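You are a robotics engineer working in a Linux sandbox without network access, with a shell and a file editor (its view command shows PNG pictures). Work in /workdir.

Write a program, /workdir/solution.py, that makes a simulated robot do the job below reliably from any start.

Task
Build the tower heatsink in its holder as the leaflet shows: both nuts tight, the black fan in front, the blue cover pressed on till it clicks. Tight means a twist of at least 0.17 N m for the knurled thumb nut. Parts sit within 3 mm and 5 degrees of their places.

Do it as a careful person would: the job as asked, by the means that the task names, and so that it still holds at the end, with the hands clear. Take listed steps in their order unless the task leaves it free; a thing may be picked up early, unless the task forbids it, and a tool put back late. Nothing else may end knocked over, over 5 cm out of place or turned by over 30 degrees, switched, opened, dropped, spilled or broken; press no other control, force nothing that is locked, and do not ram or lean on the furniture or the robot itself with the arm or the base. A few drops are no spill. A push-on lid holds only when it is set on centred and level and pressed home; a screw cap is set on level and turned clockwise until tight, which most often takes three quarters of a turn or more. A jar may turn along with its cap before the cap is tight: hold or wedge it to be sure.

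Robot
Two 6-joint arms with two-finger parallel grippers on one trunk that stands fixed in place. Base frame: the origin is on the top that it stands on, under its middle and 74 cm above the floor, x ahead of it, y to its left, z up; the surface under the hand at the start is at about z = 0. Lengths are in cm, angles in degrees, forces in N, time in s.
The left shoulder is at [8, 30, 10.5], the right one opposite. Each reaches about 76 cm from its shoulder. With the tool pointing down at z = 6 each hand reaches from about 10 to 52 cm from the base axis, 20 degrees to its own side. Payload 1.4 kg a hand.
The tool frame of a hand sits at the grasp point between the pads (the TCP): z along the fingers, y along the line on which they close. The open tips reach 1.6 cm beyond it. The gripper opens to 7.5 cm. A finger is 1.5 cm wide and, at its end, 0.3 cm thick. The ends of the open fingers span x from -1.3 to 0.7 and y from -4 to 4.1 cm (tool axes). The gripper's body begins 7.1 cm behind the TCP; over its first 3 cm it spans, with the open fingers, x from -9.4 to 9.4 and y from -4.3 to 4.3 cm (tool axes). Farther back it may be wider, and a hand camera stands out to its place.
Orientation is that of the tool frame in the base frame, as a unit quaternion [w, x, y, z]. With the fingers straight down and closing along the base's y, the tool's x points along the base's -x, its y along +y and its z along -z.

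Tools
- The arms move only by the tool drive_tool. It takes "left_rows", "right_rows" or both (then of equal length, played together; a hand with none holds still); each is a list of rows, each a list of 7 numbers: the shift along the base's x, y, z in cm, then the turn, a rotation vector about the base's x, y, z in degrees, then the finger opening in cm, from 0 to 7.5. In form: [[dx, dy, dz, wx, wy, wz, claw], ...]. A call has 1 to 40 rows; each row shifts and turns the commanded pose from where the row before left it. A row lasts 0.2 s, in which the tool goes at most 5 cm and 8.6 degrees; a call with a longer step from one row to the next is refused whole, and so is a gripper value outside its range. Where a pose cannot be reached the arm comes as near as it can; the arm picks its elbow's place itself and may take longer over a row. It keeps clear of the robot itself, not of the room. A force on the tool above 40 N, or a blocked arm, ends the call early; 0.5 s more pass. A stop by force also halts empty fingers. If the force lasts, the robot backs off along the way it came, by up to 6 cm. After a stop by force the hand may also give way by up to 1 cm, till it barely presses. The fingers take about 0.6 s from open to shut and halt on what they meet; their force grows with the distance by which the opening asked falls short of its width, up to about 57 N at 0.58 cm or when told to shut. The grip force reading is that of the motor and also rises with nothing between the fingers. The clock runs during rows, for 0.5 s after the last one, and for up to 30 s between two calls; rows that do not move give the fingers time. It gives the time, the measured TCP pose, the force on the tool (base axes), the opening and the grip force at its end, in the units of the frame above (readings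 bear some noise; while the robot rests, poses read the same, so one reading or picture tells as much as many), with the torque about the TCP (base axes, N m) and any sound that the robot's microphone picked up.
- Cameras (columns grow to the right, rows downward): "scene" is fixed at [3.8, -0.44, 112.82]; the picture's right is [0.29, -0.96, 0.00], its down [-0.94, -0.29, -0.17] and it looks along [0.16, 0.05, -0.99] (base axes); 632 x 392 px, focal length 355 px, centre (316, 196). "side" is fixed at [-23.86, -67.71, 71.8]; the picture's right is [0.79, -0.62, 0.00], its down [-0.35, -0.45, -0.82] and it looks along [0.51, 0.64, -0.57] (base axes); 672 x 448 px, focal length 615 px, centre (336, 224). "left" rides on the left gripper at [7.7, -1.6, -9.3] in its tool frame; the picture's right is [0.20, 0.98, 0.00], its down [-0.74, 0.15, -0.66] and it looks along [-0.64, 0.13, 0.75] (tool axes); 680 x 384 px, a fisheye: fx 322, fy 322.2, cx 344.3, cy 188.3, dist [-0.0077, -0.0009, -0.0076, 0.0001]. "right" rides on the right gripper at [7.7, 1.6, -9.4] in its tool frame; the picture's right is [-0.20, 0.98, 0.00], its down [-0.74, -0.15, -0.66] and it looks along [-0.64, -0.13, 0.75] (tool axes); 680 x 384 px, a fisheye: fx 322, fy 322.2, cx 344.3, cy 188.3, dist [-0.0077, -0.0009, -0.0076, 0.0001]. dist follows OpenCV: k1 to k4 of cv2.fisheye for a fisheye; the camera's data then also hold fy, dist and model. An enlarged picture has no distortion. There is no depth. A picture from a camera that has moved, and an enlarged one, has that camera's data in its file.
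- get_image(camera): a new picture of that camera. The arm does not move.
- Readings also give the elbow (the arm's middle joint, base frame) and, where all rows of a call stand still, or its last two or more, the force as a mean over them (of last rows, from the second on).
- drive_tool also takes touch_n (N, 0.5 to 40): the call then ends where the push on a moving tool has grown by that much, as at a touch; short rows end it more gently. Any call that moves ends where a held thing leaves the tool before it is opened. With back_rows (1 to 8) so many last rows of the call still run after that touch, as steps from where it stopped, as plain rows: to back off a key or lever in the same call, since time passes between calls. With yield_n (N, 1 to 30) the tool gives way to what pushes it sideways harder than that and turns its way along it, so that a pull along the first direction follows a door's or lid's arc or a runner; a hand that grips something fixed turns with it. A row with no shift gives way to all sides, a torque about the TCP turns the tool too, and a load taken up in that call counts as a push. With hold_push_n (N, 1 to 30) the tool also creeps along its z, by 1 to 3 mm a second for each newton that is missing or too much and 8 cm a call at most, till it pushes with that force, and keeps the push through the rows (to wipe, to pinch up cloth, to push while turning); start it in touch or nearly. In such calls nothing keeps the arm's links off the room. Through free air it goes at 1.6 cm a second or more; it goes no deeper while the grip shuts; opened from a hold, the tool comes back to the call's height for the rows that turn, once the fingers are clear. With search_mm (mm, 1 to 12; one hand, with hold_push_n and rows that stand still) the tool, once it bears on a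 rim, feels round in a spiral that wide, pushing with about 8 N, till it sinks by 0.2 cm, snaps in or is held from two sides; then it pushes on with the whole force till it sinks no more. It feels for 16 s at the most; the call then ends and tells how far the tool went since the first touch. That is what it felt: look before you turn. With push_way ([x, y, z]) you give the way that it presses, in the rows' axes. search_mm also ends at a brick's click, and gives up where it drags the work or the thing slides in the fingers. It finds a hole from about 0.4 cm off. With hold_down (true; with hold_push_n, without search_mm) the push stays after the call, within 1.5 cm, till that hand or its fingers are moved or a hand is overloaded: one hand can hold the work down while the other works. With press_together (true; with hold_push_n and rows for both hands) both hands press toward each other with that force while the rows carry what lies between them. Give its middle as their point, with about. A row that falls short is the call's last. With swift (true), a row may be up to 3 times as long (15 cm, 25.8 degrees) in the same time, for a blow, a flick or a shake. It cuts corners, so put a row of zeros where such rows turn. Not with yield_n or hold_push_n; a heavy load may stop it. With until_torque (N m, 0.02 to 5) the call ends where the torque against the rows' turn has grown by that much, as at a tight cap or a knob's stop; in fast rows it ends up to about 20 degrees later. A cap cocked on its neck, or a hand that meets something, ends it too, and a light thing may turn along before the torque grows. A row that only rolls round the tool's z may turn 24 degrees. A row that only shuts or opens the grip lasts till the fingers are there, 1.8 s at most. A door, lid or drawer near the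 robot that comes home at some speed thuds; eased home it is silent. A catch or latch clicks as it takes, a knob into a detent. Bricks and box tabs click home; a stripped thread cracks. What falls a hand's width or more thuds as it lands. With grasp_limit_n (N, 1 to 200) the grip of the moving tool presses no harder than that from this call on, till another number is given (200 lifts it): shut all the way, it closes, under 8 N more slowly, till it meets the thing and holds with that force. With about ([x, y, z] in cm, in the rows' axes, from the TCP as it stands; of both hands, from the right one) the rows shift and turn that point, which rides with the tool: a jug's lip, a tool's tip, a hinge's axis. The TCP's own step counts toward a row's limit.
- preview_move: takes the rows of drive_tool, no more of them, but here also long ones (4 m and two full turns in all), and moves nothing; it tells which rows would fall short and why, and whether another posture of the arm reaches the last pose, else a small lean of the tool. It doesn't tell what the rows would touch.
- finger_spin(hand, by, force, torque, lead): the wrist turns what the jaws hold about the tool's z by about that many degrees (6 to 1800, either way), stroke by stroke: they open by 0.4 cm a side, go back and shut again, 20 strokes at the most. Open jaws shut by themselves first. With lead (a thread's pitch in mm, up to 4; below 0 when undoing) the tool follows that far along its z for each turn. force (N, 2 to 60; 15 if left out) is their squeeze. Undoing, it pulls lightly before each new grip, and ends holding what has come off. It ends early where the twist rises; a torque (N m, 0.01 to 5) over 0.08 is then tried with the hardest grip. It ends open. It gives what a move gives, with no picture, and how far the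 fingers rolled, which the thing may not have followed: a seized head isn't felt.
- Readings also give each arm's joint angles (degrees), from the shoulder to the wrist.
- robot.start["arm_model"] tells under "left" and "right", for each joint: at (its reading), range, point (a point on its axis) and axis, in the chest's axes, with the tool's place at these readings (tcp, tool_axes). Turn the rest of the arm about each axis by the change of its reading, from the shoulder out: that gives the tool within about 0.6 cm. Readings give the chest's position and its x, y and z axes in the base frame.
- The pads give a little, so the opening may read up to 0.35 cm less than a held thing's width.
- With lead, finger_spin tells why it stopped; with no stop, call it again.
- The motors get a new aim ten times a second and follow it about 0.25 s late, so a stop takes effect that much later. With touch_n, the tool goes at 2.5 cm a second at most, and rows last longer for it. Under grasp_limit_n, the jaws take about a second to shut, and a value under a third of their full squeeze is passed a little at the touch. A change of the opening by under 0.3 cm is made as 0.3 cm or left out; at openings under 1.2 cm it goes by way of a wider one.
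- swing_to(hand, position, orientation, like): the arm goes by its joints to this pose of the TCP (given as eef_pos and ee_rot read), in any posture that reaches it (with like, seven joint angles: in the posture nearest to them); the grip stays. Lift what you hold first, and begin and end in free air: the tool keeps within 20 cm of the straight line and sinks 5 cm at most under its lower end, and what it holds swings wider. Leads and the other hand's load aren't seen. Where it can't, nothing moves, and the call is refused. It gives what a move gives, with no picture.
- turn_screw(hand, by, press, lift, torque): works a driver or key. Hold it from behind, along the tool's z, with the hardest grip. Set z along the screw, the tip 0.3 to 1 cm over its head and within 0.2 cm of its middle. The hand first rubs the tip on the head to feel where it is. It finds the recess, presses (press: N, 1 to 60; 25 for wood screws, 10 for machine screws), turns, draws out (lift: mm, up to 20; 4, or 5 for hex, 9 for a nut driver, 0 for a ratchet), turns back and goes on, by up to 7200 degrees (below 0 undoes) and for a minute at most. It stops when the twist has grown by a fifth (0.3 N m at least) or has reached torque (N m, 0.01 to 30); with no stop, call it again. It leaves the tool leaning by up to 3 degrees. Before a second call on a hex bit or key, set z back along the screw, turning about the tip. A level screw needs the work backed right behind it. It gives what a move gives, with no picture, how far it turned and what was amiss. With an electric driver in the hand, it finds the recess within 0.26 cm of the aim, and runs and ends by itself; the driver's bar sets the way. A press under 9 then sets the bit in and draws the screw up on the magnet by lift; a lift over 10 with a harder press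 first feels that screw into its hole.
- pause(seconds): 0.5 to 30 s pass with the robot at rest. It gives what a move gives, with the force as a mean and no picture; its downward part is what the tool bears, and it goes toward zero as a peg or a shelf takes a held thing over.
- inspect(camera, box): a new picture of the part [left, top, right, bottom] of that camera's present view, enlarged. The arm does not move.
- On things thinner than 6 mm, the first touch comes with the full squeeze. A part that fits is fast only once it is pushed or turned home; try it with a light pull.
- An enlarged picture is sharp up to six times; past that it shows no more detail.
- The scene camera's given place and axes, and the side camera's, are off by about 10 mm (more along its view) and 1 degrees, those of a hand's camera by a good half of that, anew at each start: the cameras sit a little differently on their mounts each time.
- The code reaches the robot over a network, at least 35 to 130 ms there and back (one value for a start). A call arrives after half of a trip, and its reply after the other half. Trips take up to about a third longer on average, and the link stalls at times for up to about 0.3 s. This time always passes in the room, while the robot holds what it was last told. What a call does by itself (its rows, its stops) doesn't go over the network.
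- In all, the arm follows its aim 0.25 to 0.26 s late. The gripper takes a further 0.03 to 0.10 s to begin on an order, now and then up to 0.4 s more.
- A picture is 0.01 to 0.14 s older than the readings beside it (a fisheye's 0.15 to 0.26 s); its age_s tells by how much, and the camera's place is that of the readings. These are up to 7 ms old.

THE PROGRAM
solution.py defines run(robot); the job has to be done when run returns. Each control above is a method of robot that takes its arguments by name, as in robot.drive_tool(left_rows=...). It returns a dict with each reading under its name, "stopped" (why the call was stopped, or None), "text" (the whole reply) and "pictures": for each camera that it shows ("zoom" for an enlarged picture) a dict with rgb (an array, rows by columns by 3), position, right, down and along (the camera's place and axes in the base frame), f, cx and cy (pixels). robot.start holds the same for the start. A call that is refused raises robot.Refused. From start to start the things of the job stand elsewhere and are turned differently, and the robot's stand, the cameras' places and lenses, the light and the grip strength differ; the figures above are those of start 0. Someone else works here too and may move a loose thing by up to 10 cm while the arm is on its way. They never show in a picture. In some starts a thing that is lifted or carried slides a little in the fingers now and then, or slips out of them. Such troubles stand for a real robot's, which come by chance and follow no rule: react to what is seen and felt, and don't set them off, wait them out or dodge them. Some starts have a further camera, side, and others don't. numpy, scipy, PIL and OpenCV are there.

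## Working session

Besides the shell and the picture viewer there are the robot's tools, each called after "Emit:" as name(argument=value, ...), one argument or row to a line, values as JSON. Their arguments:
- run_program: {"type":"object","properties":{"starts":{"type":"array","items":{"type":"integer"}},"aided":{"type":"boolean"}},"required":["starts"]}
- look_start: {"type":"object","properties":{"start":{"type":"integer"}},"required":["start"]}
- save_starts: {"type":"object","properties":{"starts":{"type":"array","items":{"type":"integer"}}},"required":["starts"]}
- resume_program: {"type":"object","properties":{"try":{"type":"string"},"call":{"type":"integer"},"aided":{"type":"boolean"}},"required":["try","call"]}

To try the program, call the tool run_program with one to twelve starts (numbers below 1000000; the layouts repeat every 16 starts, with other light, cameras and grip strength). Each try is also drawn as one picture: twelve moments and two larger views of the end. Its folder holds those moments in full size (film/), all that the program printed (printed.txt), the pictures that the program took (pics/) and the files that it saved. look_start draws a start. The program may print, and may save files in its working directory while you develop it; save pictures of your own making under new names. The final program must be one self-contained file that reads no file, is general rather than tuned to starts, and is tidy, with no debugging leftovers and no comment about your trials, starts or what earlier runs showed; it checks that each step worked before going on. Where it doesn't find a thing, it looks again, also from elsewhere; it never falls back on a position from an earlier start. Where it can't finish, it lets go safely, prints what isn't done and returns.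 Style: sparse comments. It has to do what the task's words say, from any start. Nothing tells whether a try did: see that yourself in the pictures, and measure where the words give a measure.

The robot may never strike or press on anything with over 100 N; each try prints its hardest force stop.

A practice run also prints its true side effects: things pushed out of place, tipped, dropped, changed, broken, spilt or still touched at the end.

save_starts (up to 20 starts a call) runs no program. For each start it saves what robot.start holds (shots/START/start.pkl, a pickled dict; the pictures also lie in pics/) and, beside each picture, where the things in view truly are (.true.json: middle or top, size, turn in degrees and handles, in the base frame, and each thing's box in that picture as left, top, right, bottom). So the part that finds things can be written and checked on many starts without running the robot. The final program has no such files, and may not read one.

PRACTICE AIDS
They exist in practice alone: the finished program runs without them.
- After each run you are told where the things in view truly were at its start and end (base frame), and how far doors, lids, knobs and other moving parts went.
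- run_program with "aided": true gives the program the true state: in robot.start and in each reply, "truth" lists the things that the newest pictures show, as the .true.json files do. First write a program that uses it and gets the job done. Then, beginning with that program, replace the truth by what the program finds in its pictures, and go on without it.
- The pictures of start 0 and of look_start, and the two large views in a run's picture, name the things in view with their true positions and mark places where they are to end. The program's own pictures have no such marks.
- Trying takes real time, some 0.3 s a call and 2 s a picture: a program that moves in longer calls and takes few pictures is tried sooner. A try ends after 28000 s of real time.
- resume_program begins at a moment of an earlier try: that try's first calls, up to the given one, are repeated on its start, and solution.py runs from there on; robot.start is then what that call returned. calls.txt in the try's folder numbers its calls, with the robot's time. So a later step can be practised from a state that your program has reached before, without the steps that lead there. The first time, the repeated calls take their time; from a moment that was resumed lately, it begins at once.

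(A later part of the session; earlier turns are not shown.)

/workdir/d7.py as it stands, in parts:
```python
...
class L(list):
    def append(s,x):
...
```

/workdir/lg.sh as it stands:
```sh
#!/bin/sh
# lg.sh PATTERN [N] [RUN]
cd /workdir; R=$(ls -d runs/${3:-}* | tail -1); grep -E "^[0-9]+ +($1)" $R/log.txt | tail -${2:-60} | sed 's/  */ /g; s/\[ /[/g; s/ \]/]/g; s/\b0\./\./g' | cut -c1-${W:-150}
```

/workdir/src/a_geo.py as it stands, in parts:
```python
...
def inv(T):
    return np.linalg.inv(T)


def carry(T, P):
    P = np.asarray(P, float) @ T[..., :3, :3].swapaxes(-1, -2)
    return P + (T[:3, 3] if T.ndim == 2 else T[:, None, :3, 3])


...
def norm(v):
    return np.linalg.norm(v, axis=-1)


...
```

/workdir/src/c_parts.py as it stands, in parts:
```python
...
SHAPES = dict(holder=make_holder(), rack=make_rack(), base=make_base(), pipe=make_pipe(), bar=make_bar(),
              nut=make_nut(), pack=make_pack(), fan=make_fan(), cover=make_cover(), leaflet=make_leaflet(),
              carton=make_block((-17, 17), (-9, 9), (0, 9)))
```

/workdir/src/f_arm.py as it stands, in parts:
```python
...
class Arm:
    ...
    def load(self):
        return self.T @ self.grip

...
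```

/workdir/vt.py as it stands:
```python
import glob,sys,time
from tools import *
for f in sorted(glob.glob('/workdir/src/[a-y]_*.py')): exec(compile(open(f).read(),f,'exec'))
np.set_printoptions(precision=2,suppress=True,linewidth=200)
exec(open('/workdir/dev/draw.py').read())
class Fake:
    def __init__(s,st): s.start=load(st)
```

```bash
cd /workdir; cat runs/041_start8/moves.txt | head -20; for s in 8 9 10 11 12 13; do echo "== $s"; W=200 ./lg.sh "tighten|HEARD" 400 041_start$s | awk '/HEARD/{print;next} {a[NR]=$0; if(prev!="" && $1-pt>30){print prev} prev=$0; pt=$1} END{print prev}' | tail -8; done
```

```text
1 drive t2 l n7 d[ -1.     0.     8.     0.24 -21.54   0.02] c7.50  -> p[38.74 29.68 20.02] F[1.31 0.04 1.39] M[ 0.    0.03 -0.04] o7.49 g0  
2 drive t6 l n17 d[-32.93  23.68  -1.94   0.01   8.01  89.66] c7.50  -> p[ 5.98 53.59 18.25] F[-0.45  1.41  1.07] M[0.04 0.01 0.01] o7.49 g0  
3 drive t8 r n7 d[ -1.     0.     8.    -0.5  -21.66  -0.09] c7.50  -> p[ 38.73 -29.62  20.95] F[ 0.99 -0.03  1.07] M[ 0.01 -0.02 -0.01] o7.49 g0  
4 drive t12 r n17 d[-32.86 -23.69  -2.96  -0.03   8.   -89.89] c7.50  -> p[  5.89 -53.34  18.19] F[-0.2   0.34 -0.29] M[-0.01 -0.02  0.  ] o7.49 g0  
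# survey holder 0.69
# survey leaflet 0.59
# survey carton 0.56
# survey carton 0.56
# survey rack 0.50
# survey cover 0.81
# survey base 0.71
# survey nut 0.91
# survey nut 0.89
# survey pack 0.85
# survey pack 0.84
# survey pack 0.82
# survey pack 0.82
# survey bar 0.80
# survey black fan 0.61
# survey white fan 0.70
== 8
403 tighten 2254.00 160.00 162.86 [-.02 .02 .37] .03 2.03 TRUE [-4.2 .1 3.7] yaw -74.0 tilt 0 |
913 HEARD snap
524 tighten 2240.00 4.00 6.15 [.05 -.15 .32] .03 1.93 TRUE [4.2 -.1 3.7] yaw -61.0 tilt 0 |
== 9
355 tighten 2256.00 133.00 135.66 [-.03 -.02 .37] .02 1.97 TRUE [-4.2 .1 3.7] yaw -107.0 tilt 0 
843 HEARD snap
511 tighten 2160.00 6.00 7.40 [.03 -.06 .31] .02 1.94 TRUE [4.2 -.1 3.7] yaw 121.0 tilt 0 |
== 10
340 tighten 2268.00 134.00 135.88 [-.02 .01 .32] .04 1.94 TRUE [-4.2 .1 3.7] yaw 70.0 tilt 1 | 
862 HEARD snap
466 tighten 2240.00 -17.00 -14.57 [.1 -.15 .32] .03 1.94 TRUE [4.2 -.1 3.7] yaw -81.0 tilt 0 |
== 11
312 tighten 2204.00 157.00 159.57 [.06 .13 .47] .04 1.93 TRUE [-4.2 .1 3.7] yaw 94.0 tilt 0 | 
879 HEARD snap
454 tighten 2160.00 18.00 20.08 [-.01 -.06 .33] .04 1.93 TRUE [4.2 -.1 3.7] yaw -91.0 tilt 0 |
== 12
340 tighten 2378.00 162.00 166.43 [.08 .04 .33] .02 1.95 TRUE [-4.2 .2 3.7] yaw -122.0 tilt 2 
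805 HEARD snap
446 tighten 2176.00 4.00 6.23 [.02 .07 .34] .03 1.93 TRUE [4.2 -.1 3.7] yaw 121.0 tilt 0 |
== 13
338 tighten 2400.00 124.00 126.33 [-.06 .05 .34] .02 1.94 TRUE [-4.2 .1 3.7] yaw -120.0 tilt 1 
733 HEARD snap
493 tighten 2156.00 1.00 3.26 [.08 -.15 .33] .03 1.98 TRUE [4.2 -.1 3.7] yaw -104.0 tilt 0 
```

```bash
cd /workdir; awk '$1>=700 && $1<=800' runs/041_start11/log.txt | grep -E "watch|hook|TROUBLE|lower|grip|fan in|seated" | sed 's/  */ /g; s/\[ /[/g; s/ \]/]/g; s/\b0\./\./g' | cut -c1-170
```

```text
703 seated white fan .59 .59 [-. -.06 -.1 .16 1.2 1.06] TRUE [3.4 -.1 8.9] yaw 90.0 tilt 1 | mine [3.42 -.07 8.83] -88.9 1.2
715 grip black fan .50 [-.05 -.08 .06 .31 .12 -.55] .54 [-.08 -.11 .1 .38 -.2 -.88]
717 grip black fan .54 [-.06 -.08 .06 .3 .07 -.61] .57 [-.09 -.1 .09 .33 -.11 -.9]
717 watchers 24 [.46 -.82 -.33]
722 watch .50 [.04 -.14 .03 .05 -.3 -.06] [.03 .04 .03 .17 .15 .15]
727 hook [-.18 .21 -.11 -4.27 .14 .26] [1.78 .41 .32] [. .03 -.01]
728 hook [-.11 -.09 -.12 -3.54 .41 .14] [1.35 1.83 .22] [.05 . .03]
729 hook [-.09 -.09 -.27 -2.09 -.13 -.21] [-.54 .63 10.56] [-.5 -.03 -.08]
732 watch .50 [-.02 -.02 -. .02 -.02 -.04] [.03 .04 .03 .17 .15 .15]
735 hook [-.21 .11 -.17 -4.37 .33 -.16] [1.29 .62 .18] [-.03 -.01 .02]
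736 hook [-.2 -.11 -.17 -3.59 .33 -.03] [1.32 2.15 -.12] [.07 .05 .02]
737 hook [-.17 -.09 -.27 -2.07 -.2 -.13] [-.79 .07 10.3] [-.47 -.05 -.06]
740 watch .49 [-.01 .01 .01 .03 .15 -.11] [.03 .04 .03 .16 .15 .15]
749 hook [-.05 .13 -.18 -4.05 .06 -.23] [1.49 .65 .49] [-.04 -.02 .]
750 hook [.06 -.05 -.15 -3.1 .07 -.11] [1.26 1.63 .55] [.07 .02 .01]
751 hook [.06 -.06 -.28 -1.96 -.48 -.19] [-.8 .21 9.45] [-.46 -.01 -.09]
754 watch .50 [-.01 -.03 -.02 -.2 .06 -.11] [.03 .04 .03 .16 .15 .15]
757 hook [-.17 .26 -.22 -3.98 .16 .17] [1.74 .28 .28] [.02 -.01 .01]
758 hook [.02 -.08 -.21 -3.11 .21 -.03] [.55 1.88 .04] [.03 . .02]
759 hook [-.01 -.03 -.33 -1.59 -.32 -.13] [-1.07 -.13 11.7] [-.56 -.02 -.07]
762 watch .48 [.01 -.04 .01 -.26 .08 .06] [.03 .04 .03 .16 .15 .14]
769 hook [-.33 .29 -.08 -4.01 .08 .04] [1.34 .37 .36] [. .02 .01]
770 hook [-.15 -.06 -.14 -3.35 .13 -.16] [1.51 1.59 .62] [.06 .03 -.01]
771 hook [-.11 -.09 -.28 -1.88 -.5 -.2] [-.38 -.06 10.45] [-.49 -.02 -.1]
774 watch .50 [-.03 .01 .01 -.02 .13 .03] [.03 .04 .03 .16 .14 .14]
779 hook [.01 .25 -.07 -4.08 -.01 -.12] [1.28 .22 -.06] [.01 -.01 -.03]
780 hook [.05 -.08 -.22 -3.13 -.09 -.2] [1.13 2.09 -.2] [.04 .05 .01]
781 hook [.03 -.09 -.27 -1.87 -.27 -.07] [-.39 .34 9.71] [-.44 -.04 -.08]
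781 TROUBLE the black fan doesn't go into its grooves
783 grip black fan .53 [-.04 -.03 .04 .03 .34 -.31] .54 [-.04 -.03 .05 .02 .37 -.38]
783 watchers 25 [.46 -.82 -.33]
788 watch .49 [.03 -.18 .03 -.1 -.21 -.11] [.03 .04 .03 .16 .15 .14]
791 hook [-.12 .25 -.15 -3.95 -.07 .17] [1.15 .47 .28] [-.01 -.03 -.01]
792 hook [-.05 -.08 -.18 -3.03 -.18 .17] [1.2 1.46 1.09] [.07 . -.01]
793 hook [-.05 -.08 -.3 -2.16 -.68 .2] [-.38 .21 9.88] [-.42 -.01 -.07]
796 watch .50 [-. -.04 -.01 -.12 -.14 -.16] [.03 .04 .03 .15 .14 .14]
```

```bash
cd /workdir; awk '$1>=690 && $1<=790' runs/041_start10/log.txt | grep -E "watch|hook|TROUBLE|lower|grip|fan in|seated|SLID" | sed 's/  */ /g; s/\[ /[/g; s/ \]/]/g; s/\b0\./\./g' | cut -c1-170; cat off.py; ls runs/041_start8/dbg | sed -n 60,100p | tr '\n' ' '
```

```text
690 seated white fan .36 .64 [-.13 -.19 2. .15 1.57 -.04] TRUE [3.3 . 10.9] yaw 90.0 tilt 2 | mine [3.32 -.21 10.92] 90.0 1.6
697 grip white fan .50 [-.01 -.04 .09 .03 .34 -.71] .66 [-.04 -.06 .22 .11 -.78 -1.42]
697 SLID
697 watchers 42 [.5 -.8 -.34]
702 watch .52 [. .01 -.06 -.11 .11 -1.14] [.03 .04 .02 .14 .15 .14]
711 hook [.17 .18 -.07 -4.25 -.18 -.08] [1.59 .03 .23] [-.03 -.02 .]
712 hook [.2 -.35 -.18 -3.72 -.21 -.12] [2.62 1.54 .6] [. . -.04]
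713 hook [.13 -.37 -.84 -2.81 -.11 -.29] [2.41 1.25 .24] [.02 .01 -.03]
715 lower True [. .08 3.22 .52 -.6 -.25] [-1.6 -.4 -2.9]
717 grip white fan .67 [.01 .03 -.02 -.14 .32 .41] .68 [.03 .04 -.03 -.16 .54 .63]
720 lower True [-.05 .08 3.26 .3 -.32 .36] [-1.5 -.7 -1.1]
722 grip white fan .68 [.01 .03 -.02 -.15 .3 .34] .71 [.04 .06 -.05 -.32 .6 .41]
726 lower True [.03 .11 3.25 .57 -.49 -.42] [-2. .3 -1.8]
728 grip white fan .63 [.03 .04 -.06 -.18 .64 .44] .73 [.11 .08 -.12 -.45 1.4 .75]
728 SLID
732 lower True [-.05 .09 3.25 .42 -.39 .24] [-2. -1.5 -.6]
734 grip white fan .71 [.02 .01 -.02 -.08 .19 .07] .73 [.03 .03 -.03 -.22 .2 -.05]
738 lower True [-.04 .22 1.23 1.28 -.43 -.19] [-2.4 -.9 -1.2]
740 grip white fan .66 [.05 .03 -.08 -.19 .82 .23] .73 [.11 .06 -.12 -.43 1.25 .2]
743 TROUBLE the white fan sticks on its way down
745 grip white fan .63 [.05 .02 -.08 -.16 .72 .19] .71 [.12 .06 -.12 -.42 1.3 .25]
745 watchers 44 [.5 -.8 -.34]
750 watch .51 [-.04 -.09 -.01 -.65 .48 -.73] [.03 .04 .02 .14 .14 .14]
757 hook [.11 .18 -.18 -4.15 -.2 .06] [2.43 .6 .46] [-.04 -.05 -.01]
758 hook [.1 -.33 -.22 -3.93 -.41 -.21] [-.54 .41 -1.2] [.02 -.04 -.04]
759 hook [.07 -.33 -.81 -2.9 -.37 .04] [1.75 1.15 .54] [-.02 . -.03]
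761 lower True [-.01 .02 3.26 .17 -.57 -.03] [.6 .6 -.6]
763 grip white fan .56 [.03 .02 -.09 -.05 .49 .15] .73 [.15 .05 -.18 -.25 1.81 .49]
763 SLID
765 lower True [.01 .11 3.19 .34 -.18 -.06] [-2. .4 -1.5]
767 grip white fan .62 [.05 .01 -.1 -.04 .63 .02] .68 [.13 .04 -.15 -.29 1.41 -.04]
771 lower True [-.04 .16 1.32 .96 -.22 .31] [-1.3 -1.2 .6]
773 grip white fan .58 [.04 . -.11 -.02 .6 -.01] .71 [.17 .05 -.19 -.33 1.93 .07]
773 SLID
777 lower False [.03 -.16 -.13 -.55 .13 -.02] [.88 -.1 -.13]
779 watch .51 [-.01 .18 -.01 -.49 .01 -.51] [.03 .04 .03 .17 .22 .15]
779 fan in .51 [-.06 -. 2.56 -1.04 .14 -.65] TRUE [3.2 .1 11.5] yaw 89.0 tilt 1 | mine [3.29 .07 11.48] 89.4 1.1
783 seated white fan .57 .57 [-.01 -.04 -.13 -.08 .4 -.01] TRUE [3.3 . 8.9] yaw 90.0 tilt 0 | mine [3.35 -.03 8.8] 90.0 .4
exec(open("/workdir/vt.py").read())
import os
os.makedirs('/tmp/off',exist_ok=True); _d=os.getcwd(); os.chdir('/tmp/off'); exec(open('/workdir/dev/base.py').read()); os.chdir(_d)
class FR:
    start=None; Refused=Exception
def note(*a): print(*['%.2f'%x if isinstance(x,(float,np.floating)) else x for x in a])
G=builtins.G; G['note']=note
def ck(run,label):
    import glob
    return restore(FR(),glob.glob('/workdir/runs/%s/ck_%s.pkl'%('%03d_*'%run if isinstance(run,int) else run,label))[0])
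def why(a,q,opening=None):
    P,r=a.balls(np.atleast_2d(q),opening); out=[]
    for b in a.obstacles():
        d=b.shape.distance(carry(inv(b.T),P[0]),r+3)-r
        if d.min()<3: out.append((getattr(b,'name','wall'),round(d.min(),2),int(d.argmin())-len(r),P[0][d.argmin()],r[d.argmin()]))
    return out
def shp(n): return SHAPES[n] if isinstance(n,str) else make_fingers(n)
def dump(path):
    d=pickle.load(open(path,'rb')); cam=Body(None,d['cam'],spread((.5,.5,.5,2,2,2))); vs=[]
    for p,sc in d['views']:
        v=View(dict(p,rgb=cv2.imdecode(p['rgb'],1)),cam); v.screens=[(shp(n),T) for n,T in sc]; vs.append(v)
    def B(n,T): b=Body(shp(n),T); b.name=n; return b
    d['views']=vs; d['bodies']=[B(*x) for x in d['bodies']]; d['others']=[B(*x) for x in d['others']]; return d
def pfit(make,p,free,cases,reach=(6,4,3,2.5,2.5),sig=.3):
    """cases: (views, body, others, mover); make(p)->Shape"""
    p=dict(p); p0=dict(p)
    for r in reach:
        S=make(p); D={k:make({**p,k:p[k]+.004}) for k in free}
        H=np.eye(len(free))/sig**2; g=np.array([(p0[k]-p[k])/sig**2 for k in free]); sc=[]
        for views,body,others,mover in cases:
            body.shape=S; fit(views,[body],r*.02,others); sc.append(agreement(views,body,others))
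            Js=[];ws=[];ms=[]
            for v in views:
                t=Trace(v,body,others)
                if len(t.P)<8: continue
                t.search(r); m,w=t.match(r*.5); sl=t.slopes(); eye=carry(inv(body.T),v.camera.T[:3,3]); cols=[]
                for k in free:
                    P=D[k].edges(eye)[0]
                    if len(P)!=len(S.edges(eye)[0]): print('count',k); cols.append(0*m); continue
                    d=(P[t.index]-t.P)/.004; d[norm(d)>5]=0; cols.append((sl*(d@body.T[:3,:3].T)).sum(1))
                Js.append(np.c_[np.array(cols).T,sl,np.radians(np.cross(t.world-body.T[:3,3],sl))]); ws.append(w*t.weight/r**2); ms.append(m)
            if not Js: continue
            J,w,m=np.vstack(Js),np.concatenate(ws),np.concatenate(ms); A=(J.T*w)@J; b=J.T@(w*m); n=len(free)
            K=A[:n,n:]@np.linalg.inv(A[n:,n:]+np.linalg.inv(spread((.5,.5,.5,2,2,2)))); H+=A[:n,:n]-K@A[n:,:n]; g+=b[:n]-K@b[n:]
        for k,s in zip(free,np.linalg.solve(H,g)): p[k]+=float(s)
    print('agree',np.round(sc,2)); print({k:'%.3f+-%.3f'%(p[k],s) for k,s in zip(free,np.sqrt(np.diag(np.linalg.inv(H))))}); return p
0126_study.pkl 0132_grip.jpg 0132_grip.pkl 0140_fix.jpg 0140_fix.pkl 0140_grip.jpg 0140_grip.pkl 0152_seated.jpg 0152_seated.pkl 0155_study.jpg 0155_study.pkl 0157_study.jpg 0157_study.pkl 0162_grip.jpg 0162_grip.pkl 0171_fix.jpg 0171_fix.pkl 0171_grip.jpg 0171_grip.pkl 0181_seated.jpg 0181_seated.pkl 0184_study.jpg 0184_study.pkl 0187_study.jpg 0187_study.pkl 0192_grip.jpg 0192_grip.pkl 0197_study.jpg 0197_study.pkl 0201_study.jpg 0201_study.pkl 0203_study.jpg 0203_study.pkl 0209_grip.jpg 0209_grip.pkl 0213_fix.jpg 0213_fix.pkl 0213_grip.jpg 0213_grip.pkl 0220_fix.jpg 0220_fix.pkl 
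```

```bash
cd /workdir; awk '$1>=796 && $1<=822' runs/041_start11/log.txt | grep -E "watch|hook|TROUBLE|lower|grip|fan in|seated" | sed 's/  */ /g; s/\[ /[/g; s/ \]/]/g; s/\b0\./\./g' | cut -c1-170; echo; for r in runs/039* runs/040* runs/041*; do echo $r $(grep -E "hook|fan in" $r/log.txt | awk '/fan in/{printf "| ";n=0;next} {n++; if(n%3==2){gsub(/[\[\]]/," "); printf "(%s %s) ",$3,$4} if(n%3==0){gsub(/[\[\]]/," "); printf "z%s ",$5}}'); done; cat vw.py; ls runs/041_start11/dbg | grep -E "^07[2-9].*watch.jpg"
```

```text
796 watch .50 [-. -.04 -.01 -.12 -.14 -.16] [.03 .04 .03 .15 .14 .14]
803 hook [-.16 .29 -.16 -4. -.18 .25] [1.84 .3 .37] [.02 .03 -.02]
804 hook [.14 -.32 -.06 -3.85 -.49 .13] [1.14 .63 .24] [.02 -.02 .01]
805 hook [.14 -.34 -.8 -2.94 -.97 .08] [1.96 .58 .91] [.02 .02 -.02]
807 lower True [.02 -.12 1.22 -.33 -.41 -.11] [-1.5 .1 1.8]
809 grip black fan .53 [-.02 -.02 .02 -.01 .41 -.37] .53 [.12 -.02 -.14 .8 .41 -.65]
813 lower True [-.04 .25 1.26 .63 -.37 .29] [-1.4 -.2 -.9]
815 grip black fan .45 [.03 -.02 .06 .01 .4 -.23] .51 [.08 -.02 -.08 .05 1.67 -.41]
818 lower False [. .04 -.1 .3 .23 .21] [1.02 .42 -.11]
820 watch .44 [-.01 -.18 .04 -1.22 -.18 -.1] [.02 .04 .03 .16 .15 .14]
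820 fan in .44 [-.02 -.19 2.64 -.92 .05 .02] TRUE [-3.4 . 11.6] yaw -90.0 tilt 1 | mine [-3.36 -.13 11.56] -90.0 .9

runs/039_start0
runs/039_start1
runs/039_start2 (0.25 -0.3) z-0.82 | (0.04 -0.08) z-0.3 (-0.17 -0.1) z-0.27 (0.01 -0.09) z-0.24 (-0.07 -0.16) z-0.25 (-0.22 -0.11) z-0.24 (0.09 -0.08) z-0.73 |
runs/039_start4
runs/039_start5
runs/039_start6 (0.24 -0.34) z-0.77 | (0.08 -0.1) z-0.26 (0.09 -0.11) z-0.24 (0.09 -0.06) z-0.77 |
runs/040_start0
runs/040_start1 (0.29 -0.36) z-0.7 | (-0.03 -0.09) z-0.27 (0.05 -0.19) z-0.71 |
runs/040_start3
runs/040_start4 (0.26 -0.37) z-0.7 |
runs/040_start5 (0.21 -0.29) z-0.67 | (0.13 -0.25) z-0.67 |
runs/040_start7
runs/041_start10 (0.12 -0.36) z-0.7 | (0.2 -0.35) z-0.84 (0.1 -0.33) z-0.81 | (0.02 -0.2) z-0.72 |
runs/041_start11 (0.17 -0.34) z-0.69 | (0.2 -0.28) z-0.79 | (0.21 -0.35) z-0.79 | (-0.11 -0.09) z-0.27 (-0.2 -0.11) z-0.27 (0.06 -0.05) z-0.28 (0.02 -0.08) z-0.33 (-0.15 -0.06) z-0.28 (0.05 -0.08) z-0.27 (-0.05 -0.08) z-0.3 (0.14 -0.32) z-0.8 |
runs/041_start12 (0.18 -0.33) z-0.81 | (0.31 -0.13) z-0.24 (0.29 -0.06) z-0.26 (0.18 -0.32) z-0.74 | (-0.03 -0.1) z-0.3 (-0.05 -0.13) z-0.27 (0.02 -0.09) z-0.27 (0.07 -0.1) z-0.28 (0.02 -0.1) z-0.24 (0.24 -0.38) z-0.83 |
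runs/041_start13 (0.31 -0.39) z-0.73 | (0.12 -0.22) z-0.58 |
runs/041_start8 (0.17 -0.28) z-0.77 | (0.11 -0.37) z-0.85 | (0.18 -0.33) z-0.66 | (-0.03 -0.12) z-0.29 (-0.16 -0.12) z-0.27 (0.06 -0.07) z-0.27 (0.04 -0.08) z-0.25 (-0.06 -0.06) z-0.26 (0.24 -0.34) z-0.71 |
runs/041_start9 (0.17 -0.32) z-0.71 | (0.31 -0.29) z-0.72 | (-0. -0.09) z-0.26 (-0.02 -0.04) z-0.24 (0.17 -0.32) z-0.75 |
import sys,glob,cv2,numpy as np
R=sorted(glob.glob('/workdir/runs/*'))[-1]
args=sys.argv[1:]
if args[0].startswith("r="): R=sorted(glob.glob("/workdir/runs/%s*"%args.pop(0)[2:]))[0]
W=1300
if args[0].startswith('w='): W=int(args.pop(0)[2:])
ims=[cv2.imread(sorted(glob.glob(R+'/dbg/*'+a+'*jpg') or glob.glob(R+'/pics/*'+a+'*png') or glob.glob(R+'/'+a))[0]) for a in args]
rows=[];row=[]
for i in ims:
    if row and sum(k.shape[1] for k in row)+i.shape[1]>1400: rows.append(row); row=[]
    row.append(i)
rows.append(row)
rows=[np.hstack([np.pad(i,((0,max(k.shape[0] for k in r)-i.shape[0]),(0,0),(0,0))) for i in r]) for r in rows]
w=max(r.shape[1] for r in rows); o=np.vstack([np.pad(r,((0,0),(0,w-r.shape[1]),(0,0))) for r in rows])
k=min(1,W/w); cv2.imwrite('/workdir/v/a.png',cv2.resize(o,None,fx=k,fy=k,interpolation=cv2.INTER_AREA))
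0722_watch.jpg
0732_watch.jpg
0740_watch.jpg
0754_watch.jpg
0762_watch.jpg
0774_watch.jpg
0788_watch.jpg
0796_watch.jpg
```

```bash
cd /workdir; cat dev/base.py; python3 vw.py r=041_start11 0722_watch
```

```text
import pickle, os, time
np.set_printoptions(precision=2,suppress=True,linewidth=200)
class Spy:
    def __init__(s,r,n=0): s.r=r; s.n=n; s.start=r.start; s.Refused=r.Refused; s.truth={}; s.t=0
    def __getattr__(s,k):
        f=getattr(s.r,k)
        def g(**kw):
            s.n+=1; out=f(**kw); s.t=out.get('t',s.t)
            if out.get('truth'): s.truth=out['truth']
            if k not in('get_image','inspect'):
                h='left' if 'left_rows' in kw or kw.get('hand')=='left' else 'right'; rows=np.array(kw.get(h+'_rows',[[0]*7]))
                extra=[l for l in out['text'].split('\n') if any(w in l.lower() for w in('short','search','slid'))]
                if out.get('heard'): LOG.write('%d HEARD %s\n'%(s.n,out['heard'])); extra.append(out['heard'])
                if out.get('stopped') and not kw.get('touch_n') and not kw.get('until_torque'): LOG.write('%d STOP %s\n'%(s.n,out['stopped'][:150]))
                CALLS.write('%d %s t%.0f %s n%d d%s c%.2f %s -> p%s F%s M%s o%.2f g%.0f %s %s\n'%(s.n,k[:5],s.t,h[0],len(rows),rows[:,:6].sum(0),rows[-1,6],{a:b for a,b in kw.items() if 'rows' not in a} or '',np.array(out[h+'_eef_pos']),np.array(out.get(h+'_mean force',out[h+'_wrist_force'])),np.array(out[h+'_ft_torque']),out[h+'_opening'],out[h+'_finger_force'],out['stopped'] or '',extra or '')); CALLS.flush()
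            return out
        return g
CALLS=open('moves.txt','w'); LOG=open('log.txt','w'); SPY=[None]; T0=time.time()
def note(*a):
    line=' '.join('%.2f'%x if isinstance(x,(float,np.floating)) else str(x) for x in a)
    LOG.write('%d %s\n'%(SPY[0].n,line)); LOG.flush(); CALLS.write('# '+line+'\n')
def snap(label,views,bodies,others=()):
    os.makedirs('dbg',exist_ok=True)
    if DUMP: pickle.dump(dict(views=[(dict(v.picture,rgb=cv2.imencode('.jpg',v.rgb,[1,96,cv2.IMWRITE_JPEG_SAMPLING_FACTOR,cv2.IMWRITE_JPEG_SAMPLING_FACTOR_444])[1]),[(nm(s),T) for s,T in v.screens]) for v in views],cam=views[0].camera.T,prior=views[0].camera.prior,doubt=views[0].camera.doubt,bodies=[(nm(b.shape),b.T) for b in bodies],others=[(nm(b.shape),b.T) for b in others],truth=SPY[0].truth),open('dbg/%04d_%s.pkl'%(SPY[0].n,label),'wb'))
    ims=[overlay(v,bodies,1,others) for v in views]; h=max(i.shape[0] for i in ims)
    cv2.imwrite('dbg/%04d_%s.jpg'%(SPY[0].n,label),np.hstack([np.pad(i,((0,h-i.shape[0]),(0,0),(0,0))) for i in ims])[...,::-1])
class P(pickle.Pickler):
    def persistent_id(s,o):
        if isinstance(o,Spy): return 'robot'
        for k,v in SHAPES.items():
            if o is v: return k
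    def reducer_override(s,o):
        if isinstance(o,type) and o.__name__ in globals() and globals()[o.__name__] is o and o.__module__==P.__module__: return (eval,('__import__("builtins").G["%s"]'%o.__name__,))
        return NotImplemented
class U(pickle.Unpickler):
    def persistent_load(s,k): return SPY[0] if k=='robot' else SHAPES[k]
import builtins; builtins.G=globals()
def keep(job,label):
    P(open('ck_%s.pkl'%label,'wb')).dump((SPY[0].n,job.robot.start,job)); note('CHECKPOINT',label,'t=%.0f real=%.0f cpu=%.0f rss=%d'%(SPY[0].t,time.time()-T0,time.process_time(),__import__('resource').getrusage(0).ru_maxrss/1e3))
def restore(robot,path):
    SPY[0]=Spy(robot); n,start,job=U(open(path,'rb')).load(); SPY[0].n=n; SPY[0].start=start; return job
TRUE={'base':'copper base','pipe':'heat pipe','bar':'clamp bar','nut':'thumb nut','pack':'fin pack','cover':'top cover','black fan':'fan','white fan':'fan'}
def truly(job,body):
    """true centre/yaw/tilt of the nearest such thing, and my estimate, both from the holder"""
    tr=SPY[0].truth
    if not tr or body is None: return ''
    if isinstance(tr,dict): tr=tr.get('things',tr)
    h=job.holder.T; H=np.array([32,-5.5,0] if h[0,3]<34.7 else [37,-10.5,0])
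    T=next((a.T@a.grip for a in job.arms if a.held is body),body.T); T=inv(h)@T
    c=carry(T,(body.shape.low+body.shape.high)/2)
    ts=[t for t in tr if TRUE[body.name] in t['name']]
    if not ts: return 'unseen'
    t=min(ts,key=lambda t:norm(t['centre']-H-c))
    return 'TRUE %s yaw %s tilt %s | mine %s %.1f %.1f'%(t['centre']-H,t['yaw'],t['tilt'],c,wrap(yaw_of(T)-90,180),tilt_of(T))
DUMP=True
def nm(s): return next((k for k,v in SHAPES.items() if v is s),None) or round(2*(s.lines[:,1].max()-FINGER[-1,4]),1)
```

View /workdir/v/a.png

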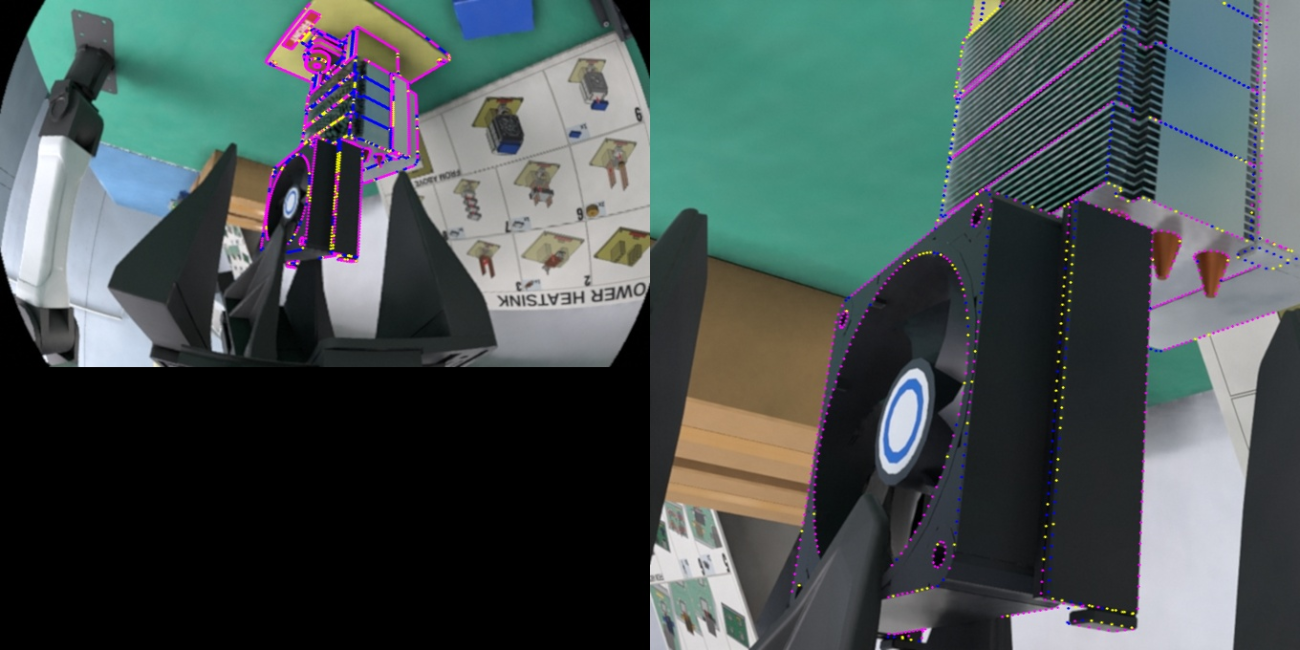

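```bash
cd /workdir; cat > d9.py <<'EOF'
exec(open('/workdir/off.py').read())
import glob
res={}
for f in sorted(glob.glob('runs/04[01]*/dbg/*_watch.pkl')+glob.glob('runs/039*/dbg/*_watch.pkl')):
    d=pickle.load(open(f,'rb')); tr=d['truth']; tr=tr.get('things',tr) if isinstance(tr,dict) else tr
    h=d['bodies'][0][1]; H=np.array([32,-5.5,0] if h[0,3]<34.7 else [37,-10.5,0])
    T=inv(h)@d['bodies'][-1][1]; S=SHAPES['fan']; c=carry(T,(S.low+S.high)/2)
    ts=[t for t in tr if 'fan' in t['name']]
    if not ts: continue
    t=min(ts,key=lambda t:norm(t['centre']-H-c))
    if norm(t['centre']-H-c)>1: continue
    pk=[b for b in d['bodies'] if b[0]=='pack'][-1][1]; pk=(inv(h)@pk)[:3,3]
    tp=max([t for t in tr if 'pack' in t['name']],key=lambda t:t['centre'][2])['centre']-H
    key=(c[0]>0,c[2]>15); res.setdefault(key,{}).setdefault(f[5:16],[]).append(np.r_[c-(t['centre']-H),pk+[0,0,1]-tp,tp[:2]])
for k,v in res.items():
    print(k)
    for r,a in v.items(): print('  ',r,len(a),np.mean(a,0))
print(t)
EOF
python3 d9.py
```

```text
(np.True_, np.True_)
   039_start2/ 1 [-0.01  0.05 -0.06 -0.01  0.05 -0.01  0.    0.  ]
   039_start6/ 1 [ 0.04 -0.   -0.01 -0.05  0.15 -0.01  0.1  -0.1 ]
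   040_start1/ 1 [ 0.04  0.   -0.09 -0.01  0.04 -0.01  0.    0.  ]
   040_start4/ 1 [ 0.02 -0.03 -0.07 -0.07  0.04 -0.    0.1   0.  ]
   040_start5/ 1 [-0.    0.04 -0.05 -0.04  0.05 -0.02  0.    0.  ]
   041_start10 3 [ 0.08 -0.03 -0.08  0.   -0.02 -0.02 -0.07  0.07]
   041_start11 3 [ 0.02  0.   -0.03 -0.    0.02 -0.01 -0.03  0.  ]
   041_start12 4 [ 0.03 -0.03 -0.07 -0.02  0.05 -0.    0.   -0.02]
   041_start13 1 [ 0.04 -0.01 -0.06 -0.04  0.05 -0.02  0.    0.  ]
   041_start8/ 3 [-0.01 -0.01 -0.05 -0.02  0.07 -0.01  0.   -0.03]
   041_start9/ 2 [ 0.06  0.04 -0.01  0.    0.11 -0.   -0.05 -0.05]
(np.True_, np.False_)
   039_start2/ 1 [-0.   -0.02 -0.07 -0.04  0.03 -0.01  0.    0.  ]
   039_start6/ 1 [ 0.   -0.05 -0.04 -0.1   0.13 -0.01  0.1  -0.1 ]
   040_start1/ 1 [ 0.06 -0.02 -0.09 -0.02  0.02 -0.    0.    0.  ]
   040_start4/ 1 [ 0.03 -0.07 -0.02 -0.08  0.03  0.    0.1   0.  ]
   040_start5/ 1 [ 0.02 -0.04 -0.04  0.04 -0.03 -0.02 -0.1   0.1 ]
   041_start10 2 [ 0.08 -0.05 -0.03  0.02 -0.   -0.03 -0.1   0.05]
   041_start11 3 [ 0.03  0.   -0.03 -0.03  0.02  0.   -0.03  0.  ]
   041_start12 2 [ 0.01 -0.05 -0.01 -0.06  0.01 -0.01  0.    0.  ]
   041_start13 1 [ 0.01 -0.1  -0.05 -0.06  0.03 -0.01  0.    0.  ]
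   041_start8/ 3 [-0.01 -0.04 -0.04 -0.02  0.02 -0.01 -0.03  0.  ]
   041_start9/ 2 [ 0.04  0.03 -0.02 -0.01  0.1  -0.01 -0.05 -0.05]
(np.False_, np.True_)
   039_start2/ 6 [-0.02 -0.02 -0.07 -0.13  0.09 -0.    0.1  -0.08]
   039_start6/ 3 [-0.02 -0.03 -0.03 -0.13  0.07  0.01  0.1  -0.07]
   040_start1/ 2 [-0.01  0.01 -0.06 -0.    0.06  0.01  0.   -0.05]
   040_start5/ 1 [ 0.04 -0.03 -0.05  0.    0.   -0.02  0.    0.  ]
   041_start10 1 [ 0.11 -0.01  0.02  0.1  -0.07 -0.02 -0.1   0.1 ]
   041_start11 8 [ 0.03 -0.06 -0.04 -0.09  0.08  0.    0.06 -0.09]
   041_start12 6 [ 0.02 -0.1  -0.03 -0.12  0.08  0.01  0.1  -0.08]
   041_start13 1 [ 0.06 -0.07 -0.04 -0.11  0.04  0.    0.1   0.  ]
   041_start8/ 6 [ 0.03 -0.06 -0.   -0.1   0.08  0.01  0.1  -0.08]
   041_start9/ 3 [ 0.02 -0.04 -0.06  0.03  0.01  0.    0.    0.  ]
(np.False_, np.False_)
   039_start2/ 1 [-0.04 -0.   -0.13 -0.03  0.11 -0.01  0.   -0.1 ]
   039_start6/ 1 [ 0.01 -0.06 -0.05 -0.07  0.1   0.01  0.1  -0.1 ]
   040_start1/ 1 [ 0.03 -0.06 -0.01  0.01  0.01  0.    0.    0.  ]
   040_start5/ 1 [ 0.07 -0.06 -0.04 -0.03 -0.01 -0.01  0.    0.  ]
   041_start10 1 [ 0.07 -0.1  -0.09  0.06 -0.01 -0.   -0.1   0.  ]
   041_start11 1 [ 0.04 -0.13 -0.04 -0.05 -0.03 -0.01  0.    0.  ]
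   041_start12 1 [ 0.08 -0.16 -0.12  0.01 -0.01  0.02  0.    0.  ]
   041_start13 1 [ 0.07 -0.08 -0.07  0.02 -0.    0.01  0.    0.  ]
   041_start8/ 1 [ 0.   -0.06 -0.06  0.04  0.02  0.01  0.    0.  ]
   041_start9/ 1 [ 0.05 -0.17 -0.07  0.01  0.01  0.01  0.    0.  ]
{'name': 'slide-on fan', 'centre': [33.6, -10.5, 11.6], 'size': [9.0, 3.7, 8.3], 'yaw': -89.0, 'tilt': 0, 'foot_top_z': [7.5, 15.8]}
```

```bash
cd /workdir; for r in runs/039* runs/040* runs/041*; do echo $r $(grep -E "^[0-9]+ (hook|fan in|lower|seated .* fan)" $r/log.txt | sed 's/[][]/ /g' | awk '/hook/{f=1;next} /lower/&&f{printf "%s(%s,%s) ",($3=="True"?"S"$6:"ok"),$4,$5} /fan in/{f=0} /seated/{printf "=>%s%s | ",substr($3,1,1),$9}'); done | sed 's/\b0\./\./g'
```

```text
runs/039_start0
runs/039_start1
runs/039_start2 ok(.03,-.05) =>w-.28 | ok(.16,-.15) =>b-.4 |
runs/039_start4
runs/039_start5
runs/039_start6 ok(.09,-.17) =>w-.14 | ok(.09,-.11) =>b0.22 |
runs/040_start0
runs/040_start1 ok(.11,-.12) =>w0.29 | S1.28(.14,.11) ok(.01,-.09) =>b-.25 |
runs/040_start3
runs/040_start4 ok(.11,-.23) =>w-.01 |
runs/040_start5 S3.29(-.,.1) S3.11(.,.11) ok(-.03,-.01) =>w-.06 | S3.29(.1,.04) ok(.01,-.05) =>b-.22 |
runs/040_start7
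runs/041_start10 ok(.09,-.2) =>w2.01 | =>w1.98 | =>w2. | S3.22(.,.08) S3.26(-.05,.08) S3.25(.03,.11) S3.25(-.05,.09) S1.23(-.04,.22) S3.26(-.01,.02) S3.19(.01,.11) S1.32(-.04,.16) ok(.03,-.16) =>w-.13 | ok(.06,-.13) =>b-.13 |
runs/041_start11 S3.31(-.05,.1) ok(-.02,-.16) =>w2.04 | =>w1.93 | =>w1.91 | S3.29(-.03,.09) S3.35(-.05,.26) ok(-.07,-.03) =>w2.04 | =>w1.92 | =>w2.01 | S3.28(-.07,.1) ok(-.11,-.01) =>w-.1 | S1.22(.02,-.12) S1.26(-.04,.25) ok(.,.04) =>b-.11 |
runs/041_start12 S3.26(-.06,.1) S1.29(-.07,.12) ok(-.03,-.07) =>w1.93 | =>w1.9 | =>w2. | ok(.01,-.09) =>w-.12 | ok(.08,-.25) =>b-.12 |
runs/041_start13 ok(.14,-.17) =>w-.12 | ok(.12,-.21) =>b-.12 |
runs/041_start8 S1.35(-.06,.11) ok(-.01,-.11) =>w2.03 | =>w1.91 | =>w1.98 | S3.27(-.01,.15) ok(-.1,.05) =>w1.96 | =>w1.95 | =>w2. | ok(.01,-.18) =>w-.13 | S1.29(.17,-.04) ok(.03,-.12) =>b-.1 |
runs/041_start9 S3.16(.,.1) S1.32(-.,.07) ok(.02,-.11) =>w1.98 | =>w1.95 | =>w2.03 | ok(.07,-.1) =>w-.11 | S3.22(.04,-.09) S1.21(-.06,.04) S1.23(-.03,.18) ok(.02,-.03) =>b-.12 |
```

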